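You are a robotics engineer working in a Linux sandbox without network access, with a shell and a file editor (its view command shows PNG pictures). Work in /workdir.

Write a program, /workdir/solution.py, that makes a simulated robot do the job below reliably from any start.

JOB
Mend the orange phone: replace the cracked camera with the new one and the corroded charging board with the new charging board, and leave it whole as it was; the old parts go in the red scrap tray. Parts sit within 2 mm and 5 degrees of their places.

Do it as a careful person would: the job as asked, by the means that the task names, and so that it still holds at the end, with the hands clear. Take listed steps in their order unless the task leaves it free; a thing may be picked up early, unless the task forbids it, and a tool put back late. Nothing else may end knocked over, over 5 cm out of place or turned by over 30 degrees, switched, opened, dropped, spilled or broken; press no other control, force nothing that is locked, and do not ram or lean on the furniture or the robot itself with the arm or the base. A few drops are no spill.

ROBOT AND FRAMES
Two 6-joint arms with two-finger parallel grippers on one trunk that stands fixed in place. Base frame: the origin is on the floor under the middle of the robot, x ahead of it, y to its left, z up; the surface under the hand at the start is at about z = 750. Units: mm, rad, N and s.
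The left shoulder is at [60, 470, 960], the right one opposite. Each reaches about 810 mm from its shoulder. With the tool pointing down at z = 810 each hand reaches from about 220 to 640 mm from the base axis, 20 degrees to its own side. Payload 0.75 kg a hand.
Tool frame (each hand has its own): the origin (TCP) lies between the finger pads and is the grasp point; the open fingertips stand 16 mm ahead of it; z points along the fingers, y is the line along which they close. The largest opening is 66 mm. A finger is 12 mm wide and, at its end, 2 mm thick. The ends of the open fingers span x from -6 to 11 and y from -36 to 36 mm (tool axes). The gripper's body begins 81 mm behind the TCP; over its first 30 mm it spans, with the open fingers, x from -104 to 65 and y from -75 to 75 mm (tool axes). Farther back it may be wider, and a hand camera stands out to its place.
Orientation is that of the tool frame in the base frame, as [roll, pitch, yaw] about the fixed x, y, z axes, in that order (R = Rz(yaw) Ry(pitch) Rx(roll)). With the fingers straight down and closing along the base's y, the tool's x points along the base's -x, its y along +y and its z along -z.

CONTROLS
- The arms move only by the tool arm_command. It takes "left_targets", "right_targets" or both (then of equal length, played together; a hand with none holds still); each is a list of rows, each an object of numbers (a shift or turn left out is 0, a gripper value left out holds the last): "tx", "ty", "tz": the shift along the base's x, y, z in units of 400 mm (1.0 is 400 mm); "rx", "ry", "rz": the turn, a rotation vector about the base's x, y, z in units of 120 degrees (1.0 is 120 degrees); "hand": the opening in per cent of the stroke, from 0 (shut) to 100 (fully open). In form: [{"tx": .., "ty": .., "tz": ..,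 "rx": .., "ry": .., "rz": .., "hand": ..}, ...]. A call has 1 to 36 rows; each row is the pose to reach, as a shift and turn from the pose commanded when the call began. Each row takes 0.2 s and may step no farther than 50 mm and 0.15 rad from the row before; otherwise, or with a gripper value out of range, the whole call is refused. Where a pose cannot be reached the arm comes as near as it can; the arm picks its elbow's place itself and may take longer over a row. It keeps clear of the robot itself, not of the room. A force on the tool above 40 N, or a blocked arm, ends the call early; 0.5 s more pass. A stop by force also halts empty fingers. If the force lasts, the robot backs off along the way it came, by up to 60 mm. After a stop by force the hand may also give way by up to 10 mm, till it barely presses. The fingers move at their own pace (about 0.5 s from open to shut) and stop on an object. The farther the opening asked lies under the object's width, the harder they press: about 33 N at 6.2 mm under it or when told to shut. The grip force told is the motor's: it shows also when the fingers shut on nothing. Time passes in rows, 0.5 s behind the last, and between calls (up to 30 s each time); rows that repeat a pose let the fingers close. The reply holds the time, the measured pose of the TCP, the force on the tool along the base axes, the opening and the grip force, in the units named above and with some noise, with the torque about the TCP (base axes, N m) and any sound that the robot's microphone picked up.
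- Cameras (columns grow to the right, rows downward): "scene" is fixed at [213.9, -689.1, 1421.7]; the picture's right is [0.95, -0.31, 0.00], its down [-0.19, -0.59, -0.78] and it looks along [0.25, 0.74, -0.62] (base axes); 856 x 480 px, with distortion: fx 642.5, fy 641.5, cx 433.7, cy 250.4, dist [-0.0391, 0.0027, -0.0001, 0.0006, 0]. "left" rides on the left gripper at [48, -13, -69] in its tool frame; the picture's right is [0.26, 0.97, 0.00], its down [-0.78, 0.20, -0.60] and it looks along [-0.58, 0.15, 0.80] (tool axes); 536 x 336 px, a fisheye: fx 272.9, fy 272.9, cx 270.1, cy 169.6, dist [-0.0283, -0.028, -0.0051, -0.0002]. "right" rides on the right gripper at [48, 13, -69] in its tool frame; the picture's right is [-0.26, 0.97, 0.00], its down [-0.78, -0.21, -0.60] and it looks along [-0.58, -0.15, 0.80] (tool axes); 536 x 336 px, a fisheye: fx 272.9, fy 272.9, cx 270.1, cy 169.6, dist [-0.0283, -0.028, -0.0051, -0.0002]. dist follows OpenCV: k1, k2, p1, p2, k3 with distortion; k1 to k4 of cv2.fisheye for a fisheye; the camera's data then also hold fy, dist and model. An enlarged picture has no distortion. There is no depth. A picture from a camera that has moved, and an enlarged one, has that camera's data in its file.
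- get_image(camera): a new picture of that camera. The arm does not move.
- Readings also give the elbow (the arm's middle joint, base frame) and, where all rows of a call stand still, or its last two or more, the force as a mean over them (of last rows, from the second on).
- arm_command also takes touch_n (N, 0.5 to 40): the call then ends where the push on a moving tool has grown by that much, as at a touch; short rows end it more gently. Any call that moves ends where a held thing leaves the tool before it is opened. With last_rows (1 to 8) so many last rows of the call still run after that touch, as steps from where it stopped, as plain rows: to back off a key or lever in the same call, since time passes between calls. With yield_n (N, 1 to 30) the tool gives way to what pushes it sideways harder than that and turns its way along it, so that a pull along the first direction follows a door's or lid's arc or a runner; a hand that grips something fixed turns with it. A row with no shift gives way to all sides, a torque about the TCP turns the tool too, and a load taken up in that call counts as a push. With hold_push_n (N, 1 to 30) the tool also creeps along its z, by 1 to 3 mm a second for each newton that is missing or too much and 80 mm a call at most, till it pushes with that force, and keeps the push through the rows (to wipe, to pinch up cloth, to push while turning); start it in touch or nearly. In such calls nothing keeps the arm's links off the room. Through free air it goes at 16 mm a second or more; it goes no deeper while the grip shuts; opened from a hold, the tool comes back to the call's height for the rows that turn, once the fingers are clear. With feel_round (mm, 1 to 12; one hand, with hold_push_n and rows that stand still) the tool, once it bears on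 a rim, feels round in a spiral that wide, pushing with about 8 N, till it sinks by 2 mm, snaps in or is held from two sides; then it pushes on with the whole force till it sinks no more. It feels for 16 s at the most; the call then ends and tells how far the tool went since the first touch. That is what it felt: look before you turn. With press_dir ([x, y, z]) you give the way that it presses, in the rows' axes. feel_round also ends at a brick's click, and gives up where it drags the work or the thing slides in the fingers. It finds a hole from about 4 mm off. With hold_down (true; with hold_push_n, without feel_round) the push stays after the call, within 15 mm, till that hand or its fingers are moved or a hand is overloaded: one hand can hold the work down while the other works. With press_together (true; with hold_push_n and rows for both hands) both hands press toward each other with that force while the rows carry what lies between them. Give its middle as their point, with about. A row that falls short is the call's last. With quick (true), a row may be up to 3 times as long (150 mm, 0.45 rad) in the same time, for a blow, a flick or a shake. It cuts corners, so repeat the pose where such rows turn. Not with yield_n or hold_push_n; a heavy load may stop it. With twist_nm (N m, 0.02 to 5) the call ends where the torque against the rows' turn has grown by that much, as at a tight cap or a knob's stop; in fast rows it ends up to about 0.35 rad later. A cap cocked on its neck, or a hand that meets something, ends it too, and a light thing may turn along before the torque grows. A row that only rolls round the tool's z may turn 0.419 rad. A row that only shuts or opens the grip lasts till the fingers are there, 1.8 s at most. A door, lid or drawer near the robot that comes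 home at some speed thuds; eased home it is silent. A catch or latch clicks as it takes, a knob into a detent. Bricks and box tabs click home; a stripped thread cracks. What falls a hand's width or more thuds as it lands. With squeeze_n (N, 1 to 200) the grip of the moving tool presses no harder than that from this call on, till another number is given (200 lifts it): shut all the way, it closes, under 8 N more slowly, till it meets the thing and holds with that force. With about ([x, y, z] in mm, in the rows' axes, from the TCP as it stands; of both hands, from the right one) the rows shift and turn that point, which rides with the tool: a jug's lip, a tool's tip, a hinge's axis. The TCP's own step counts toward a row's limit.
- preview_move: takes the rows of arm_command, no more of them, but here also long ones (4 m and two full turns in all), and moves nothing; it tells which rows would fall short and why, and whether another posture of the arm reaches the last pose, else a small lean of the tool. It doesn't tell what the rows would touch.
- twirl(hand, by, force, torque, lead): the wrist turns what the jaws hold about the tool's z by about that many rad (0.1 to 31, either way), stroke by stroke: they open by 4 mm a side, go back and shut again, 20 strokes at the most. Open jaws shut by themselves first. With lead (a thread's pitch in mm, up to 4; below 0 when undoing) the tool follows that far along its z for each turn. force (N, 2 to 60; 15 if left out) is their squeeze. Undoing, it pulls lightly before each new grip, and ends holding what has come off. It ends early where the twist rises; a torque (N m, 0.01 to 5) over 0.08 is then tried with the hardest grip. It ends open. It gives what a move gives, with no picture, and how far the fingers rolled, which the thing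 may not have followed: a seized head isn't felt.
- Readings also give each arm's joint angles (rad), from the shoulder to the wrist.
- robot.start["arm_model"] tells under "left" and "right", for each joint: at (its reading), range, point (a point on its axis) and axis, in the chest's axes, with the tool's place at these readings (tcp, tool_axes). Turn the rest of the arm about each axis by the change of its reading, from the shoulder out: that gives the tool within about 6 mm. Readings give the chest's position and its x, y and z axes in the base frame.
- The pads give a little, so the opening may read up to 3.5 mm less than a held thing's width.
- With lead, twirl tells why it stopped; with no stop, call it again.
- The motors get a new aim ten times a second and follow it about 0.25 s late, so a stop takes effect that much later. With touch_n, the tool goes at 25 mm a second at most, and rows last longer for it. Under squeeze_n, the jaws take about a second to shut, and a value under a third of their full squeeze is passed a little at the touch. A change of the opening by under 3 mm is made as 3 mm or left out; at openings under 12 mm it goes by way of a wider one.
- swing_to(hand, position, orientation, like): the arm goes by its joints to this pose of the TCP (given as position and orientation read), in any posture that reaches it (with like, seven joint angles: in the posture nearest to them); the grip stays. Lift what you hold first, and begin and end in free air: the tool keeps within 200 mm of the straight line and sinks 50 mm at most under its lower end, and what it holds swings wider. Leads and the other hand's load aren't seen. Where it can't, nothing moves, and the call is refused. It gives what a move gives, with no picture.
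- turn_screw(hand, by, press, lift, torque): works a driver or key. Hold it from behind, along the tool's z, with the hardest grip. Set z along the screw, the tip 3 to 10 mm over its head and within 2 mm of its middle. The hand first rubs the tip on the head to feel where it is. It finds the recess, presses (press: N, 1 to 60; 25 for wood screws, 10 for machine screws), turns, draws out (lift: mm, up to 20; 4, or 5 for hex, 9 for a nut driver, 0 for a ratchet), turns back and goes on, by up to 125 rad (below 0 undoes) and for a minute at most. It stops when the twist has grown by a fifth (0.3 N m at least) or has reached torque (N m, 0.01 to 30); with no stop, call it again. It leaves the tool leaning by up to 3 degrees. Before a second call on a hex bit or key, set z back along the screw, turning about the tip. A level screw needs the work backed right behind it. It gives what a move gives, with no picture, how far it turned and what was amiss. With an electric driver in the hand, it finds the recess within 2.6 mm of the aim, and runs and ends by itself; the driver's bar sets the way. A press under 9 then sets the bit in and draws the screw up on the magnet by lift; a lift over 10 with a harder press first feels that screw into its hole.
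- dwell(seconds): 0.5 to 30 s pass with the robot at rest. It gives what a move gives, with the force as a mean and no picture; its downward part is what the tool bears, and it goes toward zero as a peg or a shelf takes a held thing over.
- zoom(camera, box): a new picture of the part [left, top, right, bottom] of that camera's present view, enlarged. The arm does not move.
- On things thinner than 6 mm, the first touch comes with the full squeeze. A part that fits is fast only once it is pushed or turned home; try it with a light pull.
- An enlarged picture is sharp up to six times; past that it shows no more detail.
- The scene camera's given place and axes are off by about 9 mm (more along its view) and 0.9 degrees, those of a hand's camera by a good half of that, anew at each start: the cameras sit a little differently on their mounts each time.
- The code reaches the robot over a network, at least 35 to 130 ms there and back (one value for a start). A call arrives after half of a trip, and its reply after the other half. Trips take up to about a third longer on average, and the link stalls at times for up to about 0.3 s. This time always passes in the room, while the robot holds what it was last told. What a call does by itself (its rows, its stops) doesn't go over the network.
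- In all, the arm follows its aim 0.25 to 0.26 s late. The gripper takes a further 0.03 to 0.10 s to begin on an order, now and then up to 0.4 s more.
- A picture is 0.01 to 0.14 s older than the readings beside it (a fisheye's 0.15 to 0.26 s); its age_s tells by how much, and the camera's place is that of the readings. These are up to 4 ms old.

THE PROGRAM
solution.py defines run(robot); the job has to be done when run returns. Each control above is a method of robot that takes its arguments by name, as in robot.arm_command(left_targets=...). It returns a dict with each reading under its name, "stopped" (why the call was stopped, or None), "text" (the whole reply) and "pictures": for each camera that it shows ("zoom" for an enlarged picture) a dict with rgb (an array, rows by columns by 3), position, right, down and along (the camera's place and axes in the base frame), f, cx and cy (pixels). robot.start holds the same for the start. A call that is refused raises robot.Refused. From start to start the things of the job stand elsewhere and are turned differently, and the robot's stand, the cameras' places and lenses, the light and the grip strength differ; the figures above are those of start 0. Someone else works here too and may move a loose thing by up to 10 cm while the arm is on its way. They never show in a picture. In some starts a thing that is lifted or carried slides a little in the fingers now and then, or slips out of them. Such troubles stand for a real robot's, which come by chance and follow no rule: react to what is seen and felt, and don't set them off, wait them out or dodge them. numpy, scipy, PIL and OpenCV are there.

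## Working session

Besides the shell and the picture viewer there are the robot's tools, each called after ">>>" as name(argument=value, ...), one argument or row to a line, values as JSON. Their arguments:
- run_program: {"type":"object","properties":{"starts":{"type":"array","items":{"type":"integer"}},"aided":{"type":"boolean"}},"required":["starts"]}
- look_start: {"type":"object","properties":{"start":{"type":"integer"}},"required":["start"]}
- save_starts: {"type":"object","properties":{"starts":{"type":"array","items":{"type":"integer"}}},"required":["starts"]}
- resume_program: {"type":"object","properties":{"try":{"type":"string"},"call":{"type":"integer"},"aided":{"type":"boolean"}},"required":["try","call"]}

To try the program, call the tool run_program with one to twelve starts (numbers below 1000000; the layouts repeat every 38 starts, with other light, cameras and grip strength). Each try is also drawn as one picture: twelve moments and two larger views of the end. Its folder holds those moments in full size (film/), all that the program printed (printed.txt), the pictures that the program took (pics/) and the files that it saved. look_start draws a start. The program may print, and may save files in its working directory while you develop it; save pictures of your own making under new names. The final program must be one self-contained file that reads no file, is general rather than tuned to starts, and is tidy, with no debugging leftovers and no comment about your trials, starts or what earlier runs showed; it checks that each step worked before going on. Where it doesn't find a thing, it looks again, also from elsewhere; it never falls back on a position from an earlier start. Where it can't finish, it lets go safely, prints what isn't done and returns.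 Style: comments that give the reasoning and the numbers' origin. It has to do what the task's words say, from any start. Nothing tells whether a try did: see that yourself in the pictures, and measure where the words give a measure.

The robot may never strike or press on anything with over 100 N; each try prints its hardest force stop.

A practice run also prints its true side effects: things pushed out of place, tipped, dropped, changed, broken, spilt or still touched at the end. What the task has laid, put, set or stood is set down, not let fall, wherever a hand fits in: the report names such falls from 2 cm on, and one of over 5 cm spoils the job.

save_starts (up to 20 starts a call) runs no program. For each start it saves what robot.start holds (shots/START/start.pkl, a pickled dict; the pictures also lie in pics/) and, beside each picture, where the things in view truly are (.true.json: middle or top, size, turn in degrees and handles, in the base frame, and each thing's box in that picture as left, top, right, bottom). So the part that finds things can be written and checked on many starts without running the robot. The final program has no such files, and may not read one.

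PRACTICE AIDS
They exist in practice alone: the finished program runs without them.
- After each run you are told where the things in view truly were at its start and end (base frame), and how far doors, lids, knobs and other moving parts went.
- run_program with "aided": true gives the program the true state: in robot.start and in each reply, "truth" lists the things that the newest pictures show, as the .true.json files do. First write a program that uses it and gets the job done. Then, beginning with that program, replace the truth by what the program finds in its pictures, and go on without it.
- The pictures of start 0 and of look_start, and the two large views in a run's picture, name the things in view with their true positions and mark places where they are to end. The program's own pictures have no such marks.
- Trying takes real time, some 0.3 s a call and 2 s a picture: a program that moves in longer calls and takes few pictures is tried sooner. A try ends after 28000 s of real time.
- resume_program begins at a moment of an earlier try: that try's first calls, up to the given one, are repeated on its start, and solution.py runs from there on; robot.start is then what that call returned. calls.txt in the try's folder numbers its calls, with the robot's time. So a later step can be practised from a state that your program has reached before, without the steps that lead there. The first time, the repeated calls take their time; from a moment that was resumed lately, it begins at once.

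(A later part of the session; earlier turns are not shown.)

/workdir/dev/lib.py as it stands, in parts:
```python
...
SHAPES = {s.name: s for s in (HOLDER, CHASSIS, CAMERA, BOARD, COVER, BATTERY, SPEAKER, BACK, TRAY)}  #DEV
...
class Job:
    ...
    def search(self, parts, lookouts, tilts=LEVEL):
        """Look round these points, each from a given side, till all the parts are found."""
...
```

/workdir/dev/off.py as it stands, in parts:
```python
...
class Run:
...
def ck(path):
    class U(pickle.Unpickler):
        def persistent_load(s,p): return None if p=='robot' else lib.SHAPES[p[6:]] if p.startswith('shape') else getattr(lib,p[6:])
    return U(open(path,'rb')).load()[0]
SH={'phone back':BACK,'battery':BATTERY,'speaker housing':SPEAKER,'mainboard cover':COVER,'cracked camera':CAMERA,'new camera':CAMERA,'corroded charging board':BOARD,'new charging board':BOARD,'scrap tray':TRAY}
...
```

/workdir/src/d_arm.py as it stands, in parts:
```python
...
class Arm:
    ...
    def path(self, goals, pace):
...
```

```bash
cd /workdir && cat src/c_wshapes.py dev/off.py dev/harness.py dev/build.py dev/ed.py
```

```text
# ---------------------------------------------------------------- solid models

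def ring(x0, x1, y0, y1, z, radius=0.0):
    """The corners of a level rectangle, rounded by the radius."""
    if not radius:
        return np.array([(x1, y1, z), (x0, y1, z), (x0, y0, z), (x1, y0, z)], float)
    centres = ring(x0 + radius, x1 - radius, y0 + radius, y1 - radius, z)
    angles = (np.arange(4)[:, None] + np.linspace(0, 1, 5)) * np.pi / 2
    corners = (centres[:, None] + radius * np.stack([np.cos(angles), np.sin(angles), 0 * angles], -1)).reshape(-1, 3)
    return corners[norm(corners - np.roll(corners, 1, 0), axis=1) > 1e-6]


def block(x, y, z, colour, radius=0.0):
    """An upright block between these bounds."""
    return ring(*x, *y, z[0], radius), ring(*x, *y, z[1], radius), colour


def disc(x, y, radius, z, colour):
    return block((x - radius, x + radius), (y - radius, y + radius), z, colour, radius)


class Shape:
    """A rigid thing made of convex blocks, each a lower ring, an upper ring and a colour.

    A block without a colour only hides what lies behind it. The first blocks, as many as are
    called blunt, have no edges sharp enough to measure by.
    """

    def __init__(self, name, *blocks, blunt=0, pitch=1.0):
        self.name = name
        planes, colours, edges = [], [], []
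        for low, high, colour in blocks:
            planes.append(np.unique(ConvexHull(np.vstack([low, high])).equations.round(6), axis=0))
            colours += [colour or (np.nan,) * 3] * len(planes[-1])
            if colour is None or len(planes) <= blunt:
                continue
            lines = [line for rim in (low, high) for line in zip(rim, np.roll(rim, 1, 0))]
            if len(low) == 4:
                lines += zip(low, high)
            edges += [Edges.line(a, b, (0, 0, 0), pitch) for a, b in lines if norm(a - b) > 0.5]
        self.ends = np.cumsum([len(p) for p in planes])
        self.planes, self.colours, self.edges = np.vstack(planes), np.array(colours, float), Edges.join(edges)
        self.blocks = [np.vstack(b[:2]) for b in blocks]
        self.corners = np.vstack(self.blocks)
        low, high = self.corners.min(0), self.corners.max(0)
        self.foot = np.r_[(low + high)[:2] / 2, low[2]]  # the middle of its underside
        self.top, self.radius = high[2], norm((high - low)[:2]) / 2
        self.sole = Edges.join(Edges.line(a, b, (0, 0, 0), 4.0, 0) for low, _, _ in blocks if low[0, 2] < self.foot[2] + 0.5
                               for a, b in zip(low, np.roll(low, 1, 0))).points
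        self.rims = [high for _, high, colour in blocks if colour]

    def cast(self, origin, rays):
        """How far along each ray this thing is met, and on which of its planes."""
        toward = rays @ self.planes[:, :3].T
        toward[toward == 0] = 1e-12
        meets = -(self.planes[:, :3] @ origin + self.planes[:, 3]) / toward
        entries, exits = np.where(toward < 0, meets, -np.inf), np.where(toward > 0, meets, np.inf)
        depth, plane = np.full(len(rays), np.inf), np.zeros(len(rays), int)
        for first, end in zip([0, *self.ends], self.ends):
            entry = entries[:, first:end].max(1)
            nearer = (entry > 0) & (entry < exits[:, first:end].min(1)) & (entry < depth)
            depth[nearer], plane[nearer] = entry[nearer], first + entries[nearer, first:end].argmax(1)
        return depth, plane


def cast(view, scene, pixels):
    """What the models (shape, pose) put at these pixels: depth, colour and the face's normal."""
    rays = view.rays(pixels) @ view.pose[:3, :3].T
    depth = view.pose[2, 3] / np.maximum(-rays[:, 2], 1e-3)
    colour, normal = np.tile(MAT, (len(rays), 1)).astype(float), np.tile([0.0, 0, 1], (len(rays), 1))
    for shape, place in scene:
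        corners = carry(inv(view.pose) @ place, shape.corners)
        outline = view.pixels(corners)
        near = np.flatnonzero(((pixels > outline.min(0)) & (pixels < outline.max(0))).all(1) | (corners[:, 2].min() < 1))
        meets, plane = shape.cast(carry(inv(place), view.pose[:3, 3]), rays[near] @ place[:3, :3])
        nearer = meets < depth[near]
        near, plane = near[nearer], plane[nearer]
        depth[near], colour[near] = meets[nearer], shape.colours[plane]
        normal[near] = shape.planes[plane, :3] @ place[:3, :3].T
    return depth, colour, normal


def seen_edges(view, scene, edges):
    """Of these edges (station's frame), those that show in the view, with their steps in tone."""
    points = carry(inv(view.pose), edges.points)
    pixels = view.pixels(points)
    chosen = view.inside(pixels, 5) & (points[:, 2] > 20)
    edges, points, pixels = edges.only(chosen), points[chosen], pixels[chosen]
    along = unit(view.pixels(points + 0.01 * edges.along @ view.pose[:3, :3]) - pixels)
    across = np.c_[-along[:, 1], along[:, 0]]
    depth, colour, normal = (a.reshape(3, len(edges), *a.shape[1:]) for a in
                             cast(view, scene, np.vstack([pixels - 1.5 * across, pixels, pixels + 1.5 * across])))
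    chosen = (depth[1] > points[:, 2] - 0.15) & np.isfinite(colour).all((0, 2))
    thin = np.isnan(edges.step[:, 0])
    # Side faces get about half the light of top faces, but that varies, most of all on metal;
    # so a step between faces of steel, or from a light thing to the ground, may have either sign.
    shaded = tone(colour * (0.55 + 0.45 * np.clip(normal[..., 2:], 0, 1)))
    step = shaded[2] - shaded[0]
    sides = colour[[0, 2]]
    creased = ((normal[0] * normal[2]).sum(1) < 0.8) & (sides == STEEL).all((0, 2))
    chosen &= np.where(thin, (colour == MAT).all((0, 2)), creased | (norm(tone(colour[2]) - tone(colour[0]), axis=1) > 0.15))
    step[creased | (sides == MAT).all(2).any(0) & ~(sides == DARK).all(2).any(0)] = 0
    step[thin] = np.nan
    if len(edges):  # a grid line needs mat round it, and no edge shows where glare has made both sides white
        beside = view.sample(np.stack([pixels - 3 * across, pixels + 3 * across]))
        chosen &= np.where(thin, is_mat(beside).all(0), beside.min((0, 2)) < 215)
    return Edges(edges.points, edges.along, step).only(chosen)


class Relief:
    """How high the modelled things stand over each square millimetre round a place."""

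    def __init__(self, scene, middle, margin=0):
        self.corner = np.round(middle[:2]) - 400
        heights = np.zeros((800, 800), np.float32)
        for corners in sorted((carry(place, b) for shape, place in scene for b in shape.blocks), key=lambda c: c[:, 2].max()):
            cv2.fillConvexPoly(heights, cv2.convexHull(np.rint(corners[:, :2] - self.corner).astype(np.int32)), corners[:, 2].max())
        self.heights = cv2.dilate(heights, cv2.getStructuringElement(cv2.MORPH_ELLIPSE, (2 * margin + 1,) * 2))

    def __call__(self, points):
        cells = np.clip(points[..., :2] - self.corner + 0.5, 0, 799).astype(int)
        return self.heights[cells[..., 1], cells[..., 0]]

    def gap(self, points):
        """By how much the points could sink before one of them touches."""
        return (points[..., 2] - self(points)).min(-1)


# ---------------------------------------------------------------- finding a thing anywhere

def probes(shape, reach):
    """Pairs of points just inside and outside each patch of colour on the thing's top."""
    inner, outer = [], []
    for rim in shape.rims:
        around = Edges.join(Edges.line(a, b, (0, 0, 0), 0.25, 0) for a, b in zip(rim, np.roll(rim, -1, 0)))
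        around = around.only(np.linspace(0, len(around), 8 + int(len(around) / 16 / reach), endpoint=False).astype(int))
        inward = np.cross((0, 0, 1), around.along)
        inner.append(around.points + inward * min(reach, np.ptp(rim, axis=0)[:2].min() / 2.5))
        outer.append(around.points - inward * reach)
    pairs = np.stack([np.vstack(inner), np.vstack(outer)])
    above = shape.foot + (0, 0, 1e5)
    depth, plane = shape.cast(above, pairs.reshape(-1, 3) - above)
    inside, outside = np.where(np.isfinite(depth)[:, None], shape.colours[plane], -1).reshape(pairs.shape)
    chosen = np.isfinite(inside + outside).all(1) & (inside != outside).any(1)
    return pairs[:, chosen] - shape.foot, inside[chosen]


def likely_places(view, shape, middle, radius, relief, tilts, raised):
    """Where within the radius the thing might lie, the likeliest first, as (score, pose).

    Every place and turn is tried on a lattice, resting on the relief. A pair of probes scores
    if the inner one is nearer to the patch's colour than the outer one: that holds in any light.
    """
    reach = np.clip(shape.radius / 13, 1.3, 5)
    pairs, colours = probes(shape, reach)
    palette, kinds = np.unique(colours, axis=0, return_inverse=True)
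    picture = np.pad(tone(view.soft), ((1, 1), (1, 1), (0, 0)), constant_values=np.nan)
    fingers, tool = view.fingers
    for corners in fingers.blocks:
        outline = view.pixels(carry(inv(view.pose) @ tool, corners)) + 1
        cv2.fillConvexPoly(picture, cv2.convexHull(np.rint(outline).astype(np.int32)), (np.nan,) * 3)
    unlike = picture - tone(palette)[:, None, None]
    unlike = norm(unlike - 0.6 * unlike.mean(3, keepdims=True), axis=3)  # brightness counts less than hue
    to_camera = inv(view.pose)

    def scores(turned, feet):
        points = (turned @ to_camera[:3, :3].T).astype(np.float32) + carry(to_camera, feet).astype(np.float32)[:, None, None]
        cells = np.clip(view.pixels(points) + 1.5, 0, np.array(picture.shape[1::-1]) - 1).astype(np.int32)
        found = unlike[kinds.ravel(), cells[..., 1], cells[..., 0]]
        return np.nan_to_num(np.clip((found[:, 1] - found[:, 0]) / 0.2, -1, 1), nan=0.2).mean(1)

    steps = np.arange(-radius, radius + reach, 1.4 * reach)
    lattice = np.stack(np.meshgrid(steps, steps, [0]), -1).reshape(-1, 3)
    lattice = lattice[norm(lattice, axis=1) < radius + reach] + (*middle[:2], 0)
    lattice = lattice[view.inside(view.pixels(carry(to_camera, lattice)), -60)]
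    sole = (shape.sole - shape.foot)[::1 + len(shape.sole) // 16] * 0.8
    tries = []
    for tilt in tilts if len(lattice) else ():
        for yaw in np.linspace(0, 2 * np.pi, int(4.5 * shape.radius / reach), endpoint=False):
            axes = rot((0, 0, yaw)) @ rot(tilt)
            feet = lattice - relief.gap(lattice[:, None] + sole @ axes.T)[:, None] * (0, 0, 1)
            feet[:, 2] = np.maximum(feet[:, 2], raised)
            score = scores(pairs @ axes.T, feet)
            tries += [(score[k], feet[k], axes) for k in np.argsort(-score)[:4]]
    chance, places = np.random.default_rng(0), []
    tries.sort(key=lambda t: -t[0])
    for _ in range(12):
        if not tries:
            break
        score, foot, axes = tries[0]
        tries = [t for t in tries if norm(t[1] - foot) > 4 * reach or shape.radius > 15 and norm(t[2] - axes) > 0.5]
        for size in (1, 1, 0.6, 0.6, 0.3):  # the middle of the best among nearby poses
            swing = reach / shape.radius
            nudges = size * chance.normal(size=(200, 6)) * ((reach,) * 2 + (1,) + (2 * swing * (len(tilts) > 1),) * 2 + (swing,))
            turns = Rotation.from_rotvec(nudges[:, 3:]).as_matrix() @ axes
            near = scores(np.einsum("kij,abj->kabi", turns, pairs), foot + nudges[:, :3])
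            best = np.argsort(-near)[:10]
            score, foot, axes = near[best].mean(), foot + nudges[best, :3].mean(0), rot(nudges[best, 3:].mean(0)) @ axes
        places.append((score, pose(foot, axes) @ pose(-shape.foot)))
    return sorted(places, key=lambda p: -p[0])


def measure(views, scene, shape, place, sigma, about=None):
    """Fit a thing, expected within sigma (its own axes) of a place: its pose and share of edges."""
    about = pose(shape.foot) if about is None else about
    for search in (True, False):
        frame, edges = place @ about, shape.edges.moved(place)
        sightings = [(view, inv(view.pose) @ frame, seen_edges(view, scene + [view.fingers, (shape, place)], edges).moved(inv(frame)))
                     for view in views]
        found, share, _ = fit_edges(sightings, sigma, search=search)
        place = frame @ found @ inv(about)
    return place, share * min(1, sum(len(s[2]) for s in sightings) / 30)
import sys,pickle; sys.path.insert(0,'/workdir/dev')
from lib import *
np.set_printoptions(precision=2,suppress=True,linewidth=200)
class Run:
    def __init__(s,name,first=0):
        s.L=pickle.load(open(f'/workdir/runs/{name}/log.pkl','rb')); s.views={}; s.replies={}; s.parts=[]; n=first
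        for e in s.L:
            if e[0]=='part': s.parts.append(e[1:]); continue
            if e[0] in('fit','follow','settle','start'): continue
            if e[0]=='view':
                if e[1] in s.views: v=s.views[e[1]]; v.pose=e[2]; v.known=True; v.extra=e[3:]; v.fingers=(finger_shape(e[4]),e[3])
                continue
            n+=1; s.replies[n]=e
            for c,p in (e[2].get('pictures') or {}).items():
                v=View(dict(p,rgb=cv2.imdecode(np.frombuffer(p['rgb'],np.uint8),1))); v.call=n; v.known=False; v.truth=e[2].get('truth'); s.views[n]=v
def bgr(v): return np.ascontiguousarray(v.rgb[:,:,::-1])
def rect(v,x0,x1,y0,y1,z,k,ticks=5,gain=1):
    X,Y=np.meshgrid(np.arange(x0,x1,1/k),np.arange(y1,y0,-1/k)); uv=v.pixels(carry(inv(v.pose),np.stack([X,Y,np.full_like(X,z)],-1))).astype(np.float32)
    im=cv2.remap(bgr(v),uv[...,0],uv[...,1],cv2.INTER_CUBIC)
    if gain!=1: im=(255*(im/255)**(1/gain)).astype(np.uint8)
    if ticks:
        for x in np.arange(np.ceil(x0/ticks)*ticks,x1,ticks):
            u=int(round((x-x0)*k)); cv2.line(im,(u,0),(u,6),(0,255,255)); cv2.putText(im,'%g'%x,(u-8,16),0,.36,(0,255,255))
            for y in np.arange(np.ceil(y0/ticks)*ticks,y1,ticks): cv2.circle(im,(u,int(round((y1-y)*k))),1,(255,0,255),-1)
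        for y in np.arange(np.ceil(y0/ticks)*ticks,y1,ticks):
            w=int(round((y1-y)*k)); cv2.line(im,(0,w),(6,w),(0,255,255)); cv2.putText(im,'%g'%y,(8,w+3),0,.36,(0,255,255))
    cv2.putText(im,'#%s z=%g'%(v.call,z),(30,im.shape[0]-6),0,.45,(0,255,0))
    return im
def sheet(ims,cols,out='/workdir/pics/t.png',scale=1):
    h=max(i.shape[0] for i in ims); w=max(i.shape[1] for i in ims)
    ims=[cv2.copyMakeBorder(i,0,h-i.shape[0],0,w-i.shape[1],0) for i in ims]
    while len(ims)%cols: ims.append(np.zeros_like(ims[0]))
    im=np.vstack([np.hstack(ims[i:i+cols]) for i in range(0,len(ims),cols)])
    if scale!=1: im=cv2.resize(im,None,fx=scale,fy=scale,interpolation=cv2.INTER_AREA if scale<1 else cv2.INTER_CUBIC)
    cv2.imwrite(out,im)
def lab(v,gain=1):
    im=bgr(v)
    if gain!=1: im=(255*(im/255)**(1/gain)).astype(np.uint8)
    cv2.putText(im,'#%s'%v.call,(4,14),0,.5,(0,255,0)); return im

I4=np.eye(4); LAST={}
import lib
lib.SHAPES
def _note(kind,*a):
    if kind=='fit': LAST['fit']=a
lib.note=_note
def drawfit(k=1,gain=1.2,crop=None):
    S,pix,hit,left,bl=LAST['fit']; out=[]; n=0
    for v,_,e in S:
        im=lab(v,gain); im=cv2.resize(im,None,fx=k,fy=k,interpolation=cv2.INTER_CUBIC)
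        for p,h in zip(pix[n:n+len(e)],hit[n:n+len(e)]):
            q=((p+.5)*k-.5).round().astype(int)
            if 0<=q[0]<im.shape[1] and 0<=q[1]<im.shape[0]: im[q[1],q[0]]=(0,255,0) if h else (255,0,255)
        if crop:
            c=np.clip((pix[n:n+len(e)].mean(0)*k).astype(int)-crop//2,0,im.shape[0]-crop); im=im[c[1]:c[1]+crop,c[0]:c[0]+crop]
        n+=len(e); out.append(im)
    return out
def hidden(v): return [carry(inv(v.pose)@v.fingers[1],b) for b in v.fingers[0].blocks]
import io
def ck(path):
    class U(pickle.Unpickler):
        def persistent_load(s,p): return None if p=='robot' else lib.SHAPES[p[6:]] if p.startswith('shape') else getattr(lib,p[6:])
    return U(open(path,'rb')).load()[0]
SH={'phone back':BACK,'battery':BATTERY,'speaker housing':SPEAKER,'mainboard cover':COVER,'cracked camera':CAMERA,'new camera':CAMERA,'corroded charging board':BOARD,'new charging board':BOARD,'scrap tray':TRAY}
def refit(R,call,sigma=None,nv=2,kind=None):
    c,k,name,place,share,scene=[p for p in R.parts if p[0]==call and (kind is None or p[1]==kind)][0]
    V=[R.views[n] for n in sorted(R.views) if n<=call][-nv:]
    q,s=measure(V,[(lib.SHAPES[n],p) for n,p in scene],SH[name],place,spread(.02,.02) if sigma is None else sigma)
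    return q,s,V


# ---- development harness
import pickle, time, sys, traceback, io, base64, zlib
np.set_printoptions(precision=2, suppress=True, linewidth=200)
LOG = []; OUT = open('out.txt', 'w'); CALLS = [0]; T0 = time.time(); JOB = []; TRUTH = {}; STATE = None
class Rec:
    def __init__(s, robot):
        s._r = robot; s.start = robot.start; s.Refused = robot.Refused
        for t in robot.start.get('truth') or []: TRUTH[t['name']] = t
    def __getattr__(s, n):
        if n.startswith('__'): raise AttributeError(n)
        f = getattr(s._r, n)
        def g(**kw):
            r = f(**kw); CALLS[0] += 1
            k = dict(r)
            if k.get('pictures'):
                k['pictures'] = {c: dict(p, rgb=cv2.imencode('.jpg', p['rgb'], [cv2.IMWRITE_JPEG_QUALITY, 97, cv2.IMWRITE_JPEG_SAMPLING_FACTOR, cv2.IMWRITE_JPEG_SAMPLING_FACTOR_444])[1].tobytes()) for c, p in k['pictures'].items()}
                r['pictures'][list(r['pictures'])[0]]['call'] = CALLS[0]
                for t in r.get('truth') or []:
                    if 'centre' in t and t['name'] in TRUTH and t['name'] != 'battery cell' and norm(np.subtract(t['centre'], TRUTH[t['name']]['centre'])) > 6 and not (JOB and JOB[0].load and JOB[0].load.name in t['name']) and TRUTH[t['name']].get('free', 1):
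                        say('   TRUTH moved', t['name'], TRUTH[t['name']]['centre'], '->', t['centre'], t['yaw'], t['tilt'])
                    TRUTH[t['name']] = dict(t, free=not (JOB and JOB[0].load and JOB[0].load.name in t['name']))
            LOG.append((n, kw, k))
            extra = [l for l in r.get('text', '').split('\n') if l.startswith('heard') or n not in ('zoom', 'get_image') and not l.startswith(('left_', 'right_', 'chest', 'clock', 'right joints', 'left joints'))]
            if extra or r.get('stopped'): say('   TEXT', extra or r.get('stopped'))
            return r
        return g
def say(*a): print('[%d]' % CALLS[0], *a, file=OUT, flush=True)
_View = View.__init__
def _vinit(s, picture): _View(s, picture); s.call = picture.get('call', 0)
View.__init__ = _vinit
def rel(part, place):
    ph = JOB[0].phone if JOB and JOB[0].phone is not None else np.eye(4); p = inv(ph) @ place; f = carry(p, part.shape.foot)
    s = '%s %s yaw %.1f tilt %.1f' % (part.name, f, yaw_of(p) / DEG, tilt_of(p) / DEG)
    if norm(f - part.shape.foot) < 16: s += ' off %s' % (f - part.shape.foot)
    t, c = TRUTH.get(part.name.replace('battery', 'slim battery')), TRUTH.get('phone chassis')
    if t and c: s += ' |true %s %.0f %.0f' % (np.r_[np.subtract(t['centre'], c['centre'])[:2], t['foot_top_z'][0] - 750].round(0), t['yaw'] + 90, t['tilt'])
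    return s
def note(kind, *a):
    if kind == 'fit': pass
    elif kind == 'follow': LOG.append(('follow', CALLS[0], a))
    elif kind == 'settle': say('      settle', a[0], a[1][:3], a[1][3:] / DEG)
    elif kind == 'view': LOG.append(('view', a[0].call, a[0].pose.copy(), *a[1:]))
    elif kind == 'checkpoint': JOB[:] = [a[0]]; checkpoint(*a)
    elif kind in ('spot', 'inspected', 'see', 'load', 'sunk'):
        LOG.append(('part', CALLS[0], kind, a[0].name, a[1].copy(), a[2], [(s.name, p.copy()) for s, p in JOB[0].scene(a[0])] if JOB else []))
        say(kind, rel(a[0], a[1]), *(['%.2f' % x if np.isscalar(x) else np.r_[x[:3], x[3:] / DEG] for x in a[2:]]))
    elif kind == 'plan': say('PLAN', a[1], a[2], 'grip', a[3].frame[:2, 3], round(yaw_of(a[3].frame) / DEG), 'lean %.0f' % (np.arccos(-a[3].tool[2, 2]) / DEG), rel(a[0], a[4]).split('|')[0], '%.1f' % a[5])
    elif kind == 'down': say('   down', a[0][:3], a[0][3:] / DEG)
    elif kind == 'phone': say(kind, a[0][:3, 3], yaw_of(a[0]) / DEG, a[1])
    else: say(kind, *a)
class _P(pickle.Pickler):
    def persistent_id(s, o):
        if isinstance(o, Rec): return 'robot'
        if isinstance(o, Shape): return 'shape ' + o.name
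        if isinstance(o, type) and o.__name__ in ('Hand', 'Job', 'Part', 'Grip'): return 'class ' + o.__name__
def checkpoint(job, name):
    b = io.BytesIO(); _P(b).dump((job, name, TRUTH)); open('ck_%d.pkl' % CALLS[0], 'wb').write(b.getvalue())
    say('==== STEP', name, job.steps()[-name][0].name, job.steps()[-name][1], 'real %.0f' % (time.time() - T0))
def restore(blob, robot):
    class U(pickle.Unpickler):
        def persistent_load(s, p): return robot if p == 'robot' else SHAPES[p[6:]] if p.startswith('shape') else globals()[p[6:]]
    job, left, truth = U(io.BytesIO(zlib.decompress(base64.b64decode(blob)))).load(); TRUTH.update(truth); JOB[:] = [job]
    return job, left
_init = Job.__init__
def _jinit(s, robot): _init(s, robot); JOB[:] = [s]
Job.__init__ = _jinit
def experiment(robot):
    if STATE is None: return main(robot)
    job, left = restore(STATE, robot); steps = job.steps()[-left:]
    Job.__new__ = lambda cls, robot: job; Job.__init__ = lambda s, r: None; Job.survey = lambda s: None
    full = Job.steps; first = [True]
    Job.steps = lambda s: steps if first and first.pop() else full(s)
    main(robot)
def run(robot):
    robot = Rec(robot)
    try: experiment(robot)
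    except Exception as e:
        say(traceback.format_exc()); print('EXC', repr(e))
    finally:
        pickle.dump(LOG, open('log.pkl', 'wb')); say('real time %.0f' % (time.time() - T0))
"""build.py final | build.py dev [checkpoint.pkl] | build.py EXPERIMENT.py [checkpoint.pkl]"""
import sys,glob,re,base64,zlib
src=''.join(open(f).read() for f in sorted(glob.glob('/workdir/src/*.py')))
if sys.argv[1]=='final':
    out='\n'.join(l for l in src.split('\n') if not l.endswith('#DEV')); out=re.sub(r'\n{4,}','\n\n\n',out)
else:
    out=src.replace('def run(robot):','def main(robot):')+open('/workdir/dev/harness.py').read()+(open(sys.argv[1]).read() if sys.argv[1]!='dev' else '')
    if len(sys.argv)>2:
        out+='\nSTATE=%r\nCALLS[0]=%s\n'%(base64.b64encode(zlib.compress(open(sys.argv[2],'rb').read())),re.search(r'ck_(\d+)',sys.argv[2]).group(1))
open('/workdir/solution.py','w').write(out); open('/workdir/dev/lib.py','w').write(src)
compile(out,'solution.py','exec')
def sub(f,a,b):
    f='/workdir/'+f; s=open(f).read(); assert s.count(a)==1,(f,s.count(a),a); open(f,'w').write(s.replace(a,b,1))
def between(f,a,b,new):
    f='/workdir/'+f; s=open(f).read(); assert s.count(a)==1,(f,s.count(a),a); i=s.index(a); j=s.index(b,i) if b else len(s); open(f,'w').write(s[:i]+new+s[j:])
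```

View /workdir/start0/pics/000_scene.png

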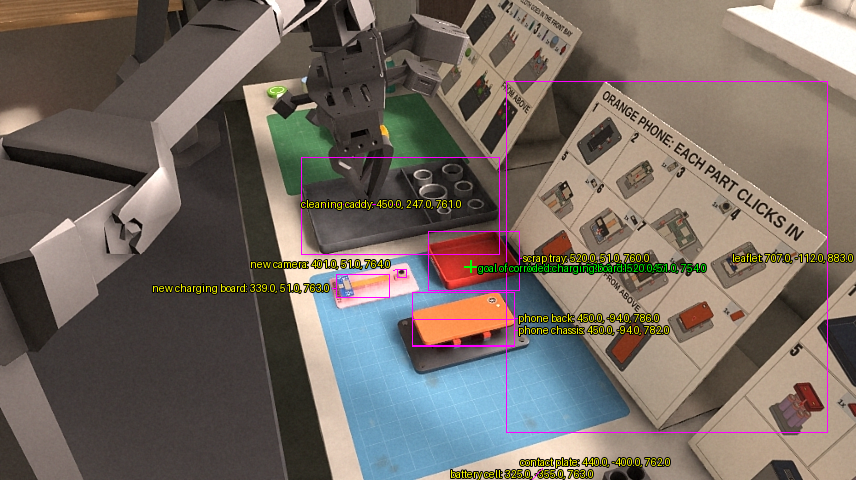

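```bash
cd /workdir && ls runs | tail -15; for s in 0 1 2 3 5 6 7 8 9 10 13 14; do echo "== $s"; grep -E "MISHAP|STOPPED|TRUTH moved" runs/019_start$s/out.txt | cut -c1-190 | head -20; done
```

```text
017_start3
017_start7
018_start11
019_start0
019_start1
019_start10
019_start13
019_start14
019_start2
019_start3
019_start5
019_start6
019_start7
019_start8
019_start9
== 0
[184] MISHAP the cracked camera has come to rest on something
[298] MISHAP the scrap tray is not where it was
== 1
[257] MISHAP the corroded charging board has come to rest on something
== 2
[184] MISHAP the cracked camera has come to rest on something
== 3
[247] MISHAP the fingers have missed the cracked camera
[274] MISHAP the fingers have missed the cracked camera
[353] MISHAP the new camera has come to rest on something
[396] MISHAP the new camera has come to rest on something
[505] MISHAP the new camera does not click in
[752] MISHAP stopped in row 17 (right hand): the held thing left the tool; the commanded pose is now the measured one
== 5
[322] MISHAP stopped in row 4 (right hand): the held thing left the tool; the commanded pose is now the measured one
== 6
[135]    TRUTH moved phone back [451.0, -299.0, 753.0] -> [456.0, -356.0, 753.0] -88.0 0
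[183] MISHAP the cracked camera has come to rest on something
[405] MISHAP the phone back is not where it was
[434] MISHAP stopped in row 20 (right hand): the held thing left the tool; the commanded pose is now the measured one
== 7
[175] MISHAP the cracked camera has come to rest on something
[262] MISHAP the corroded charging board has come to rest on something
== 8
[286] MISHAP a place is out of the arm's reach
[398] MISHAP stopped in row 7 (right hand): the held thing left the tool; the commanded pose is now the measured one
== 9
[211] MISHAP the cracked camera has come to rest on something
[342] MISHAP the corroded charging board has come to rest on something
== 10
[351] MISHAP the scrap tray is not where it was
== 13
[181] MISHAP the cracked camera has come to rest on something
[320] MISHAP a place is out of the arm's reach
[323] STOPPED there is no way to get hold of the corroded charging board and put it down on the way
== 14
[205] MISHAP the cracked camera has come to rest on something
```

```bash
cd /workdir && show(){ awk -F'[][]' -v a=$2 -v b=$3 '$2>=a && $2<=b' runs/019_start$1/out.txt | cut -c1-200; echo; }; show 0 170 192; show 7 252 268; show 9 204 214
```

```text
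[170] located right [503.6  -70.28  53.07] [-0.18 -0.12 -0.09] [-0.11 -0.12  0.03] 0.85
[170] load cracked camera [50.85 17.21 33.03] yaw 0.2 tilt 0.3 off [-0.15  0.21  0.33] |true [51. 17. 33.] 0 1 0.78 [-0.22  0.07  0.2   0.09 -0.07 -0.01]
[174] located right [504.22 -70.25  65.93] [ 0.11  0.11 -0.  ] [ 0.14  0.02 -0.04] 0.89
[174] load cracked camera [51.52 17.26 45.97] yaw 0.0 tilt 0.2 off [ 0.52  0.26 13.27] |true [52. 17. 46.] 0 1 0.68 [ 0.06 -0.04  0.08  0.02  0.31  0.  ]
[177] located right [493.63  38.66  51.17] [ 0.4  -0.76 -0.12] [-0.02  0.08 -0.11] 0.89
[177] load cracked camera [ 41.02 126.08  31.22] yaw 44.8 tilt 0.1 |true [ 41. 127.  32.] 45 1 0.77 [-0.12  0.01  0.01 -0.06  0.4  -0.  ]
[177] see scrap tray [ 70.64 144.56  -0.04] yaw 89.9 tilt 0.0 |true [ 70. 145.   0.] 0 0 0.90
[181]       settle 3 [-0.42 -0.64  0.65] [-0.43 -0.03  0.14]
[182] laid 2.309888380892648
[184] MISHAP the cracked camera has come to rest on something
[191] located right [406.52   8.67  64.1 ] [-0.47  0.17  0.21] [ 0.11 -0.07 -0.07] 0.87

[253] located right [404.02 -88.41  65.99] [-0.06  0.42  0.21] [ 0.03 -0.04 -0.01] 0.82
[253] load corroded charging board [-21.61  -1.14  46.47] yaw -0.1 tilt 0.3 off [ 0.24 -1.14 13.67] |true [-22.  -1.  47.] 0 0 0.69 [-0.34  0.04  0.13  0.05 -0.18  0.01]
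[256] located right [489.32  38.38  50.42] [-0.17 -0.28 -0.01] [-0.02  0.02 -0.09] 0.82
[256] load corroded charging board [ 55.81 144.54  30.83] yaw 45.1 tilt 0.1 |true [ 56. 145.  31.] 45 0 0.89 [-0.23 -0.02  0.04 -0.04  0.07 -0.01]
[256] see scrap tray [ 40.17 139.68  -0.  ] yaw 160.8 tilt 0.1 |true [ 40. 139.   0.] 251 0 0.98
[259]       settle 2 [-0.3   0.44  0.92] [-0.07  0.2  -0.16]
[260] laid 2.0489805216986667
[262] MISHAP the corroded charging board has come to rest on something
[268] located right [396.87  16.73  72.31] [ 0.19 -0.11 -0.35] [-0.04  0.22 -0.1 ] 0.87

[204] located right [492.21  36.68  48.77] [-0.03 -0.33  0.13] [-0.   -0.06 -0.21] 0.91
[204] load cracked camera [ 39.46 123.86  29.69] yaw 44.7 tilt 0.4 |true [ 40. 124.  29.] 44 4 0.69 [-0.22 -0.01  0.1  -0.06 -0.15  0.  ]
[204] see scrap tray [ 70.63 144.71  -0.03] yaw 90.0 tilt 0.0 |true [ 70. 145.   0.] 0 0 0.88
[208]       settle 3 [-1.49  0.17 -0.12] [-0.16  0.49 -0.06]
[209] laid 2.595876169457778
[211] MISHAP the cracked camera has come to rest on something
```

```bash
cd /workdir && for s in 0 1 2 3 5 6 7 8 9 10 13 14; do echo -n "$s: "; grep -E "laid" runs/019_start$s/out.txt | awk '{printf "%.1f ", $3}'; echo; done
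```

```text
0: 0.0 -0.4 0.1 -0.0 2.3 0.2 0.8 -0.8 
1: -0.4 -0.7 -0.3 -0.3 0.1 2.2 
2: -0.3 -0.3 -0.0 -0.3 4.9 0.9 0.2 
3: -0.4 -0.2 -0.7 0.3 1.1 0.5 2.4 2.4 -0.2 1.7 
5: -0.7 -0.6 -0.2 -0.3 -0.4 1.3 
6: 0.0 -0.2 -0.4 -0.5 3.6 -0.6 
7: -1.0 -0.2 -0.1 0.0 2.0 2.0 
8: -1.4 -0.6 -0.7 -0.2 0.5 -0.2 -0.0 0.8 
9: -1.3 -0.6 0.0 -0.2 2.6 -0.0 3.1 
10: -0.3 -0.5 -0.2 -0.0 0.3 -0.3 -0.2 -0.9 
13: -1.0 -0.9 0.2 -0.1 2.3 0.2 
14: -0.8 -0.6 -0.3 0.1 2.2 -0.3 -0.3 
```

```bash
cd /workdir && cat > /tmp/a1.py <<'E'
import sys; sys.path.insert(0,'/workdir/dev')
from off import *
for name,calls in (('019_start0',(178,179,180,181,182,183)),('019_start2',range(178,184)),('019_start9',(208,209,210)),('019_start6',range(178,183))):
    R=Run(name); print(name)
    F={e[1]:e[2] for e in R.L if e[0]=='follow'}
    for c in calls:
        n,kw,r=R.replies[c]
        print(c,n,r.get('right_position'),r.get('right_wrist_force'),r.get('right_opening'),end=' ')
        if c in F:
            a=F[c]; print('want',((a[2]-a[1])*1e3).round(1),'got',((a[3]-a[1])*1e3).round(1),'dz/dq',a[9].round(0))
        else: print()
    for n in sorted(R.views):
        if calls[-1]<n<calls[-1]+14:
            t=[t for t in R.views[n].truth or [] if 'cracked' in t['name']]
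            if t: print(n,t[0]['centre'],t[0]['foot_top_z'],t[0]['tilt']); break
E
python3 /tmp/a1.py
```

```text
019_start0
178 arm_command [497.2, 18.5, 784.3] [-0.7, -1.4, 3.5] 10.8 want [ -0.1  30.9  14.7  -3.1 -42.9   3.9] got [ -0.1  24.1  21.   -8.5 -48.8   2. ] dz/dq [   0. -655. -366.   12.  -79.    0.]
179 arm_command [496.0, 20.1, 784.3] [-11.5, -12.2, 1.0] 10.8 want [-0.   6.7 -6.3  5.4  5.8  1.9] got [ 0.9  2.9 -5.8  8.9  4.   1.7] dz/dq [   0. -656. -366.   13.  -79.    0.]
180 arm_command [497.7, 20.1, 784.6] [-8.8, -9.3, 3.1] 10.8 want [-0.9  3.8 -0.5 -3.5  1.8  0.2] got [ -1.7   5.6 -12.5  -1.5   6.9   0.8] dz/dq [   0. -657. -366.   13.  -79.    0.]
181 arm_command [496.8, 19.3, 781.2] [12.7, 16.1, -5.3] 10.8 want [ 0.  -2.2 12.9  0.  -6.   0. ] got [ -0.4  -0.9  14.    3.7 -13.3  -1. ] dz/dq [   0. -656. -365.   13.  -79.    0.]
182 arm_command [497.8, 20.2, 779.1] [-8.0, -10.4, 2.1] 10.8 want [ 1.2  9.  -2.  -6.1 -1.7  0.9] got [ 0.3  6.7 -5.  -1.8 -6.5 -1. ] dz/dq [   0. -657. -366.   13.  -80.    0.]
183 arm_command [498.7, 21.0, 779.2] [8.8, 9.8, -2.7] 18.6 
190 [492.0, 33.0, 757.0] [754.0, 759.0] 0
019_start2
178 arm_command [500.3, 25.1, 778.0] [-13.8, -15.2, 2.6] 10.6 want [  0.9  61.  -48.3   1.   -1.5   3.4] got [  0.5  56.1 -45.7   5.5 -13.3  -1.7] dz/dq [   0. -662. -366.   -1.  -75.    0.]
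179 arm_command [500.3, 25.2, 777.9] [-10.3, -11.9, 1.8] 10.6 want [ 0.   6.4 -6.1  0.  15.1  0. ] got [  0.1   8.6 -18.7  -0.2  17.2   0.1] dz/dq [   0. -663. -366.   -1.  -74.    0.]
180 arm_command [500.7, 25.3, 777.3] [14.8, 16.9, -4.0] 10.6 want [ 0.  -1.9 12.1  0.  -1.5  0. ] got [  0.3  -3.5  10.8  -2.5 -13.2   1.8] dz/dq [   0. -663. -366.   -1.  -75.    0.]
181 arm_command [499.9, 23.8, 775.3] [5.2, 4.5, 2.2] 10.6 want [ 0.   0.9  3.   0.  10.1  0. ] got [-0.2  0.1  5.  -1.6  1.9 -1.2] dz/dq [   0. -661. -365.   -1.  -74.    0.]
182 arm_command [501.7, 26.0, 774.5] [-0.6, 0.1, 3.9] 10.6 want [ 0.2  9.6  0.3 -0.6 -3.7  5. ] got [  0.2   3.8  -1.   -0.3 -17.7   6.1] dz/dq [   0. -664. -367.   -1.  -77.    0.]
183 arm_command [501.6, 25.8, 774.0] [-4.8, -5.1, -0.4] 18.7 
190 [494.0, 38.0, 757.0] [754.0, 759.0] 0
019_start9
208 arm_command [493.4, 34.5, 775.9] [15.7, 18.9, -4.0] 10.7 want [ 0.  -6.  15.2  0.  -3.   0. ] got [ -0.9 -10.5  25.8  -3.6 -16.3  -1.9] dz/dq [   0. -665. -363.  -25.  -65.   -0.]
209 arm_command [493.0, 35.9, 773.3] [-11.4, -15.0, 2.6] 10.7 want [  0.7  14.7 -11.9   4.5   4.9   0.8] got [  0.6  14.5 -21.    4.9   7.2   0.2] dz/dq [   0. -666. -363.  -24.  -65.   -0.]
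210 arm_command [494.1, 36.2, 773.0] [11.4, 14.7, -2.4] 18.6 
217 [492.0, 32.0, 757.0] [754.0, 759.0] 0
019_start6
178 zoom None None None 
179 arm_command [533.2, -94.4, 785.1] [-3.4, -4.0, 2.2] 10.9 want [  0.6  39.6  -5.4   2.5 -26.9  -0.3] got [  0.3  33.3  -6.6   0.7 -36.9  -1.9] dz/dq [   0. -604. -319.   -1.  -32.    0.]
180 arm_command [529.5, -95.5, 780.9] [3.3, 3.2, 2.7] 10.9 want [ 0.   6.3  1.   2.8 10.2  0. ] got [0.1 3.8 5.4 7.7 6.8 1. ] dz/dq [   0. -601. -315.    0.  -29.    0.]
181 arm_command [532.5, -93.6, 779.5] [-5.2, -3.1, 3.4] 10.9 want [ 0.2 11.8 -2.9 -5.9 -7.5  0.8] got [  0.    6.9  -7.5  -2.2 -13.3  -0.3] dz/dq [   0. -604. -318.   -0.  -32.    0.]
182 arm_command [532.8, -93.5, 779.9] [-4.1, -2.1, -0.8] 18.9 
189 [532.0, -102.0, 757.0] [754.0, 759.0] 0
```

```bash
cd /workdir && cp -r src /tmp/src_bak4 && cat > dev/replay.py <<'E'
"""Replay a logged try from a checkpoint up to a call, and hand over the Job."""
import sys,glob,re; sys.path.insert(0,'/workdir/dev')
from off import *
import lib
class Done(BaseException): pass
class Fake:
    class Refused(Exception): pass
    def __init__(s,R,n,last): s.R,s.n,s.last=R,n,last
    def __getattr__(s,name):
        if name.startswith('__'): raise AttributeError(name)
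        def f(**kw):
            if s.n>=s.last: raise Done()
            s.n+=1; n,k,r=s.R.replies[s.n]
            if n!=name: raise RuntimeError('diverged at %d: %s for %s'%(s.n,name,n))
            r=dict(r)
            if r.get('pictures'): r['pictures']={c:dict(p,rgb=cv2.imdecode(np.frombuffer(p['rgb'],np.uint8),1)) for c,p in r['pictures'].items()}
            return r
        return f
def state(name,call):
    n=max(k for k in (int(re.search(r'ck_(\d+)',f).group(1)) for f in glob.glob(f'/workdir/runs/{name}/ck_*.pkl')) if k<=call)
    return ck(f'/workdir/runs/{name}/ck_{n}.pkl'),n
def scene_at(R,call):
    """the scene as logged last before this call"""
    c,k,name,place,share,scene=[p for p in R.parts if p[0]<=call][-1]
    return [(lib.SHAPES[n],p) for n,p in scene]+[(SH[name],place)]
E
for s in 0 2 3 5 8 9 10 13 14; do echo "== $s"; grep -nE "located left|mount|squares" runs/019_start$s/out.txt | awk 'NR>2' | head -9 | cut -c1-170; done
```

```text
== 0
241:[277] mount [ 36.86  -9.82 -65.39] [-0.23 -0.04  0.59] 0.9166666666666666 [0.13 0.14 0.13] [0.08 0.11 0.05]
242:[278] squares [0.45 0.33 0.38 0.47 0.31 0.41 0.27 0.26 0.38]
243:[278] located left [345.44   2.03 100.  ] [8.1  3.3  4.85] [-3.96 -0.76 -1.84] 0.46
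244:[282] located left [342.42 -20.27  43.05] [ 5.21 -8.9  -0.23] [4.27 1.45 0.05] 0.93
246:[285] located left [338.97 -12.47  27.92] [ 0.9  -0.5  -1.56] [-0.13  0.46 -0.61] 0.99
252:[291] located left [338.08 -12.14  19.7 ] [ 0.41 -0.35  0.11] [-0.06  0.14 -0.08] 0.97
254:[295] located left [338.49 -11.45  31.82] [-0.08  0.41  0.18] [-0.01 -0.04  0.03] 0.98
256:[298] located left [518.28  73.24  44.64] [ 2.72  2.92 -3.91] [0.85 2.64 1.01] 0.79
260:[303] located left [520.73  71.65  60.29] [-0.07  0.09 -0.02] [-0.02  0.05 -0.08] 0.73
== 2
242:[276] mount [ 51.73 -10.65 -77.03] [0.08 0.27 0.28] 0.7972222222222223 [0.2  0.25 0.24] [0.12 0.14 0.08]
243:[277] squares [0.35 0.25 0.44 0.37 0.33 0.41 0.27 0.28 0.33]
244:[277] located left [331.43 -15.91 101.64] [-1.44  8.63  5.51] [-9.14 -4.91  0.37] 0.34
245:[280] squares [0.46 0.24 0.22 0.25 0.18 0.13 0.29 0.26 0.2 ]
246:[280] located left [396.98  -2.41  98.78] [ 5.47 -5.5   2.27] [-2.64 -1.54  0.16] 0.67
247:[284] located left [341.02 -39.14  44.03] [ 1.03 -3.04  1.59] [ 0.66  0.16 -0.09] 0.9
249:[287] located left [339.7  -36.79  31.28] [ 0.16  0.06 -0.04] [-0.05 -0.11  0.03] 0.94
253:[292] located left [339.02 -35.88  28.47] [ 0.25 -0.07  0.03] [-0.01 -0.02 -0.03] 0.95
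259:[299] located left [338.57 -35.71  19.18] [-0.17  0.1  -0.19] [-0.   -0.02 -0.04] 0.95
== 3
191:[225] mount [ 52.62  -9.63 -67.35] [-0.43 -0.04 -0.4 ] 0.9763888888888889 [0.16 0.21 0.18] [0.1  0.14 0.08]
192:[226] squares [0.38 0.28 0.3  0.29 0.25 0.31 0.26 0.21 0.23]
193:[226] located left [383.11 -16.16  99.43] [ -0.39 -14.54   1.11] [-2.69 -0.8   0.61] 0.37
194:[229] squares [0.21 0.31 0.3  0.32 0.32 0.37 0.23 0.31 0.23]
195:[229] located left [422.25  54.88  95.54] [-0.86  9.56 -0.32] [-3.48  0.05  2.83] 0.29
196:[232] squares [0.62 0.39 0.37 0.33 0.38 0.27 0.28 0.23 0.26]
197:[232] located left [340.53 -23.12  95.71] [ 4.53  2.1  -0.52] [1.83 1.25 2.2 ] 0.72
198:[236] located left [445.98   2.29  45.67] [ 2.26 -0.64  1.67] [-0.6   1.18 -0.06] 0.82
200:[239] located left [444.2    3.37  31.36] [0.36 0.26 0.2 ] [-0.08 -0.27  0.04] 0.81
== 5
94:[79] mount [ 39.46 -14.81 -60.63] [ 0.1   0.02 -0.13] 0.9819444444444444 [0.11 0.13 0.13] [0.07 0.11 0.05]
95:[80] squares [0.43 0.2  0.39 0.17 0.35 0.27 0.42 0.38 0.26]
96:[80] located left [316.54 -52.61  88.19] [  9.23 -13.97  -8.54] [-6.28  0.12 -4.43] 0.39
97:[83] squares [0.43 0.37 0.43 0.16 0.18 0.32 0.3  0.36 0.27]
98:[83] located left [355.3    0.63  90.82] [ 6.42  4.37 -4.81] [-2.73  0.67 -1.82] 0.47
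99:[86] located left [227.33 -57.58 123.02] [ 4.56 -0.66  7.22] [ 3.83 -0.18 -0.14] 0.76
100:[89] located left [279.78  60.03 118.26] [ 5.99 -0.63  2.15] [-0.29  0.8  -1.24] 0.72
101:[92] located left [425.83  62.45 120.32] [ 1.13 -6.56  3.99] [-0.49  0.01  0.29] 0.77
107:[95] located left [472.68  75.71 112.04] [-0.18 -1.64  1.05] [ 1.27 -1.06  0.23] 0.76
== 8
239:[262] mount [ 50.22 -12.46 -66.34] [-0.05  0.59  0.31] 0.9333333333333333 [0.16 0.21 0.17] [0.1  0.14 0.08]
240:[263] squares [0.38 0.3  0.33 0.33 0.22 0.29 0.26 0.2  0.29]
241:[263] located left [326.93  -5.16  98.62] [-8.3  -4.32  2.31] [-3.94 -3.49  0.88] 0.42
242:[266] squares [0.44 0.26 0.19 0.3  0.21 0.19 0.27 0.26 0.23]
243:[266] located left [389.7   16.11  96.95] [-4.81 -5.73  1.58] [-4.29 -1.12  2.15] 0.51
244:[270] located left [341.83 -15.14  46.28] [ 3.44 -4.12  3.22] [ 2.05  0.96 -0.41] 0.95
246:[273] located left [338.79 -11.71  28.66] [ 0.47 -0.41  0.03] [-0.23  0.16 -0.27] 0.95
252:[282] located left [337.5  -11.83  17.85] [-0.02  0.44  0.05] [ 0.03 -0.02  0.01] 0.96
254:[286] located left [337.05 -11.67  30.03] [ 0.2  -0.03  0.13] [-0.03  0.05  0.03] 0.97
== 9
261:[311] mount [ 47.42 -14.02 -75.46] [-0.69  0.17  0.17] 0.9180555555555555 [0.18 0.22 0.2 ] [0.1  0.13 0.07]
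262:[312] squares [0.35 0.28 0.42 0.26 0.21 0.36 0.22 0.25 0.3 ]
263:[312] located left [328.58 -11.5   95.1 ] [ -6.29 -10.92  -1.92] [-5.82 -1.76  4.59] 0.35
264:[315] squares [0.27 0.32 0.45 0.22 0.21 0.33 0.28 0.33 0.26]
265:[315] located left [380.71  18.28  92.11] [ -6.71 -10.81  -3.61] [-6.84 -1.41  5.47] 0.3
266:[318] squares [0.75 0.49 0.46 0.56 0.23 0.33 0.39 0.19 0.46]
267:[318] located left [295.55 -37.24  96.56] [-0.59  5.03  0.52] [-1.95  1.03  4.42] 0.81
268:[322] located left [338.71 -14.5   44.4 ] [ 0.51 -0.63  0.9 ] [-0.43  0.28 -0.13] 0.95
270:[325] located left [337.18 -10.72  27.91] [0.18 0.06 0.04] [-0.02  0.03  0.05] 0.97
== 10
271:[322] mount [ 38.48  -7.6  -63.53] [ 0.12 -0.07  0.24] 0.9277777777777778 [0.12 0.15 0.13] [0.08 0.11 0.05]
272:[323] squares [0.24 0.21 0.32 0.36 0.28 0.37 0.28 0.31 0.24]
273:[323] located left [333.5  -12.99 100.95] [ -1.97 -12.66   6.47] [-4.42 -2.97 -1.85] 0.23
274:[326] squares [0.51 0.34 0.2  0.27 0.24 0.16 0.33 0.31 0.3 ]
275:[326] located left [395.88  34.8   96.46] [3.14 1.21 0.1 ] [-0.16  0.55 -2.24] 0.61
276:[330] located left [340.47 -15.65  48.44] [ 1.6  -2.7   3.84] [ 2.1  -0.43  0.31] 0.95
278:[333] located left [339.4  -13.3   31.14] [ 0.3  -0.15  0.1 ] [-0.01  0.19 -0.03] 0.97
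282:[338] located left [338.81 -11.99  29.04] [ 0.16 -0.14 -0.31] [-0.04  0.09 -0.06] 0.98
288:[344] located left [338.65 -12.14  19.33] [0.19 0.03 0.26] [ 0.08 -0.04 -0.07] 0.96
== 13
262:[316] mount [ 49.43 -10.38 -65.29] [-0.08  0.38 -0.09] 0.9694444444444444 [0.15 0.18 0.16] [0.09 0.13 0.07]
263:[317] squares [0.28 0.28 0.33 0.34 0.31 0.51 0.23 0.2  0.27]
264:[317] located left [380.07 -11.73  87.04] [11.81  9.92 -8.83] [-3.96 -8.04 -1.32] 0.3
265:[320] squares [0.44 0.25 0.5  0.43 0.2  0.53 0.34 0.3  0.55]
266:[320] located left [436.19  48.31  91.59] [19.43 36.21 -5.55] [-6.05 -1.06 -0.76] 0.45
== 14
247:[283] mount [ 42.79 -11.89 -64.15] [-0.06 -0.31  0.19] 0.9069444444444444 [0.14 0.17 0.15] [0.09 0.12 0.07]
248:[284] squares [0.38 0.33 0.31 0.27 0.33 0.22 0.23 0.33 0.17]
249:[284] located left [333.52  -1.66 102.82] [-2.74  0.39  2.11] [ 4.51 -3.11 -2.86] 0.36
250:[287] squares [0.26 0.23 0.42 0.18 0.17 0.21 0.26 0.29 0.23]
251:[287] located left [397.48  18.63  90.2 ] [  4.7  -11.68  -5.48] [-2.54  2.27 -1.52] 0.3
252:[290] squares [0.27 0.24 0.24 0.1  0.13 0.09 0.15 0.21 0.2 ]
253:[290] located left [301.97 -52.79 101.88] [  1.85 -10.89   6.3 ] [-2.49 -1.32 -3.03] 0.27
254:[293] located left [298.    52.89  96.07] [0. 0. 0.] [0. 0. 0.] 0
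255:[296] squares [0.75 0.13 0.38 0.46 0.21 0.36 0.23 0.14 0.35]
```

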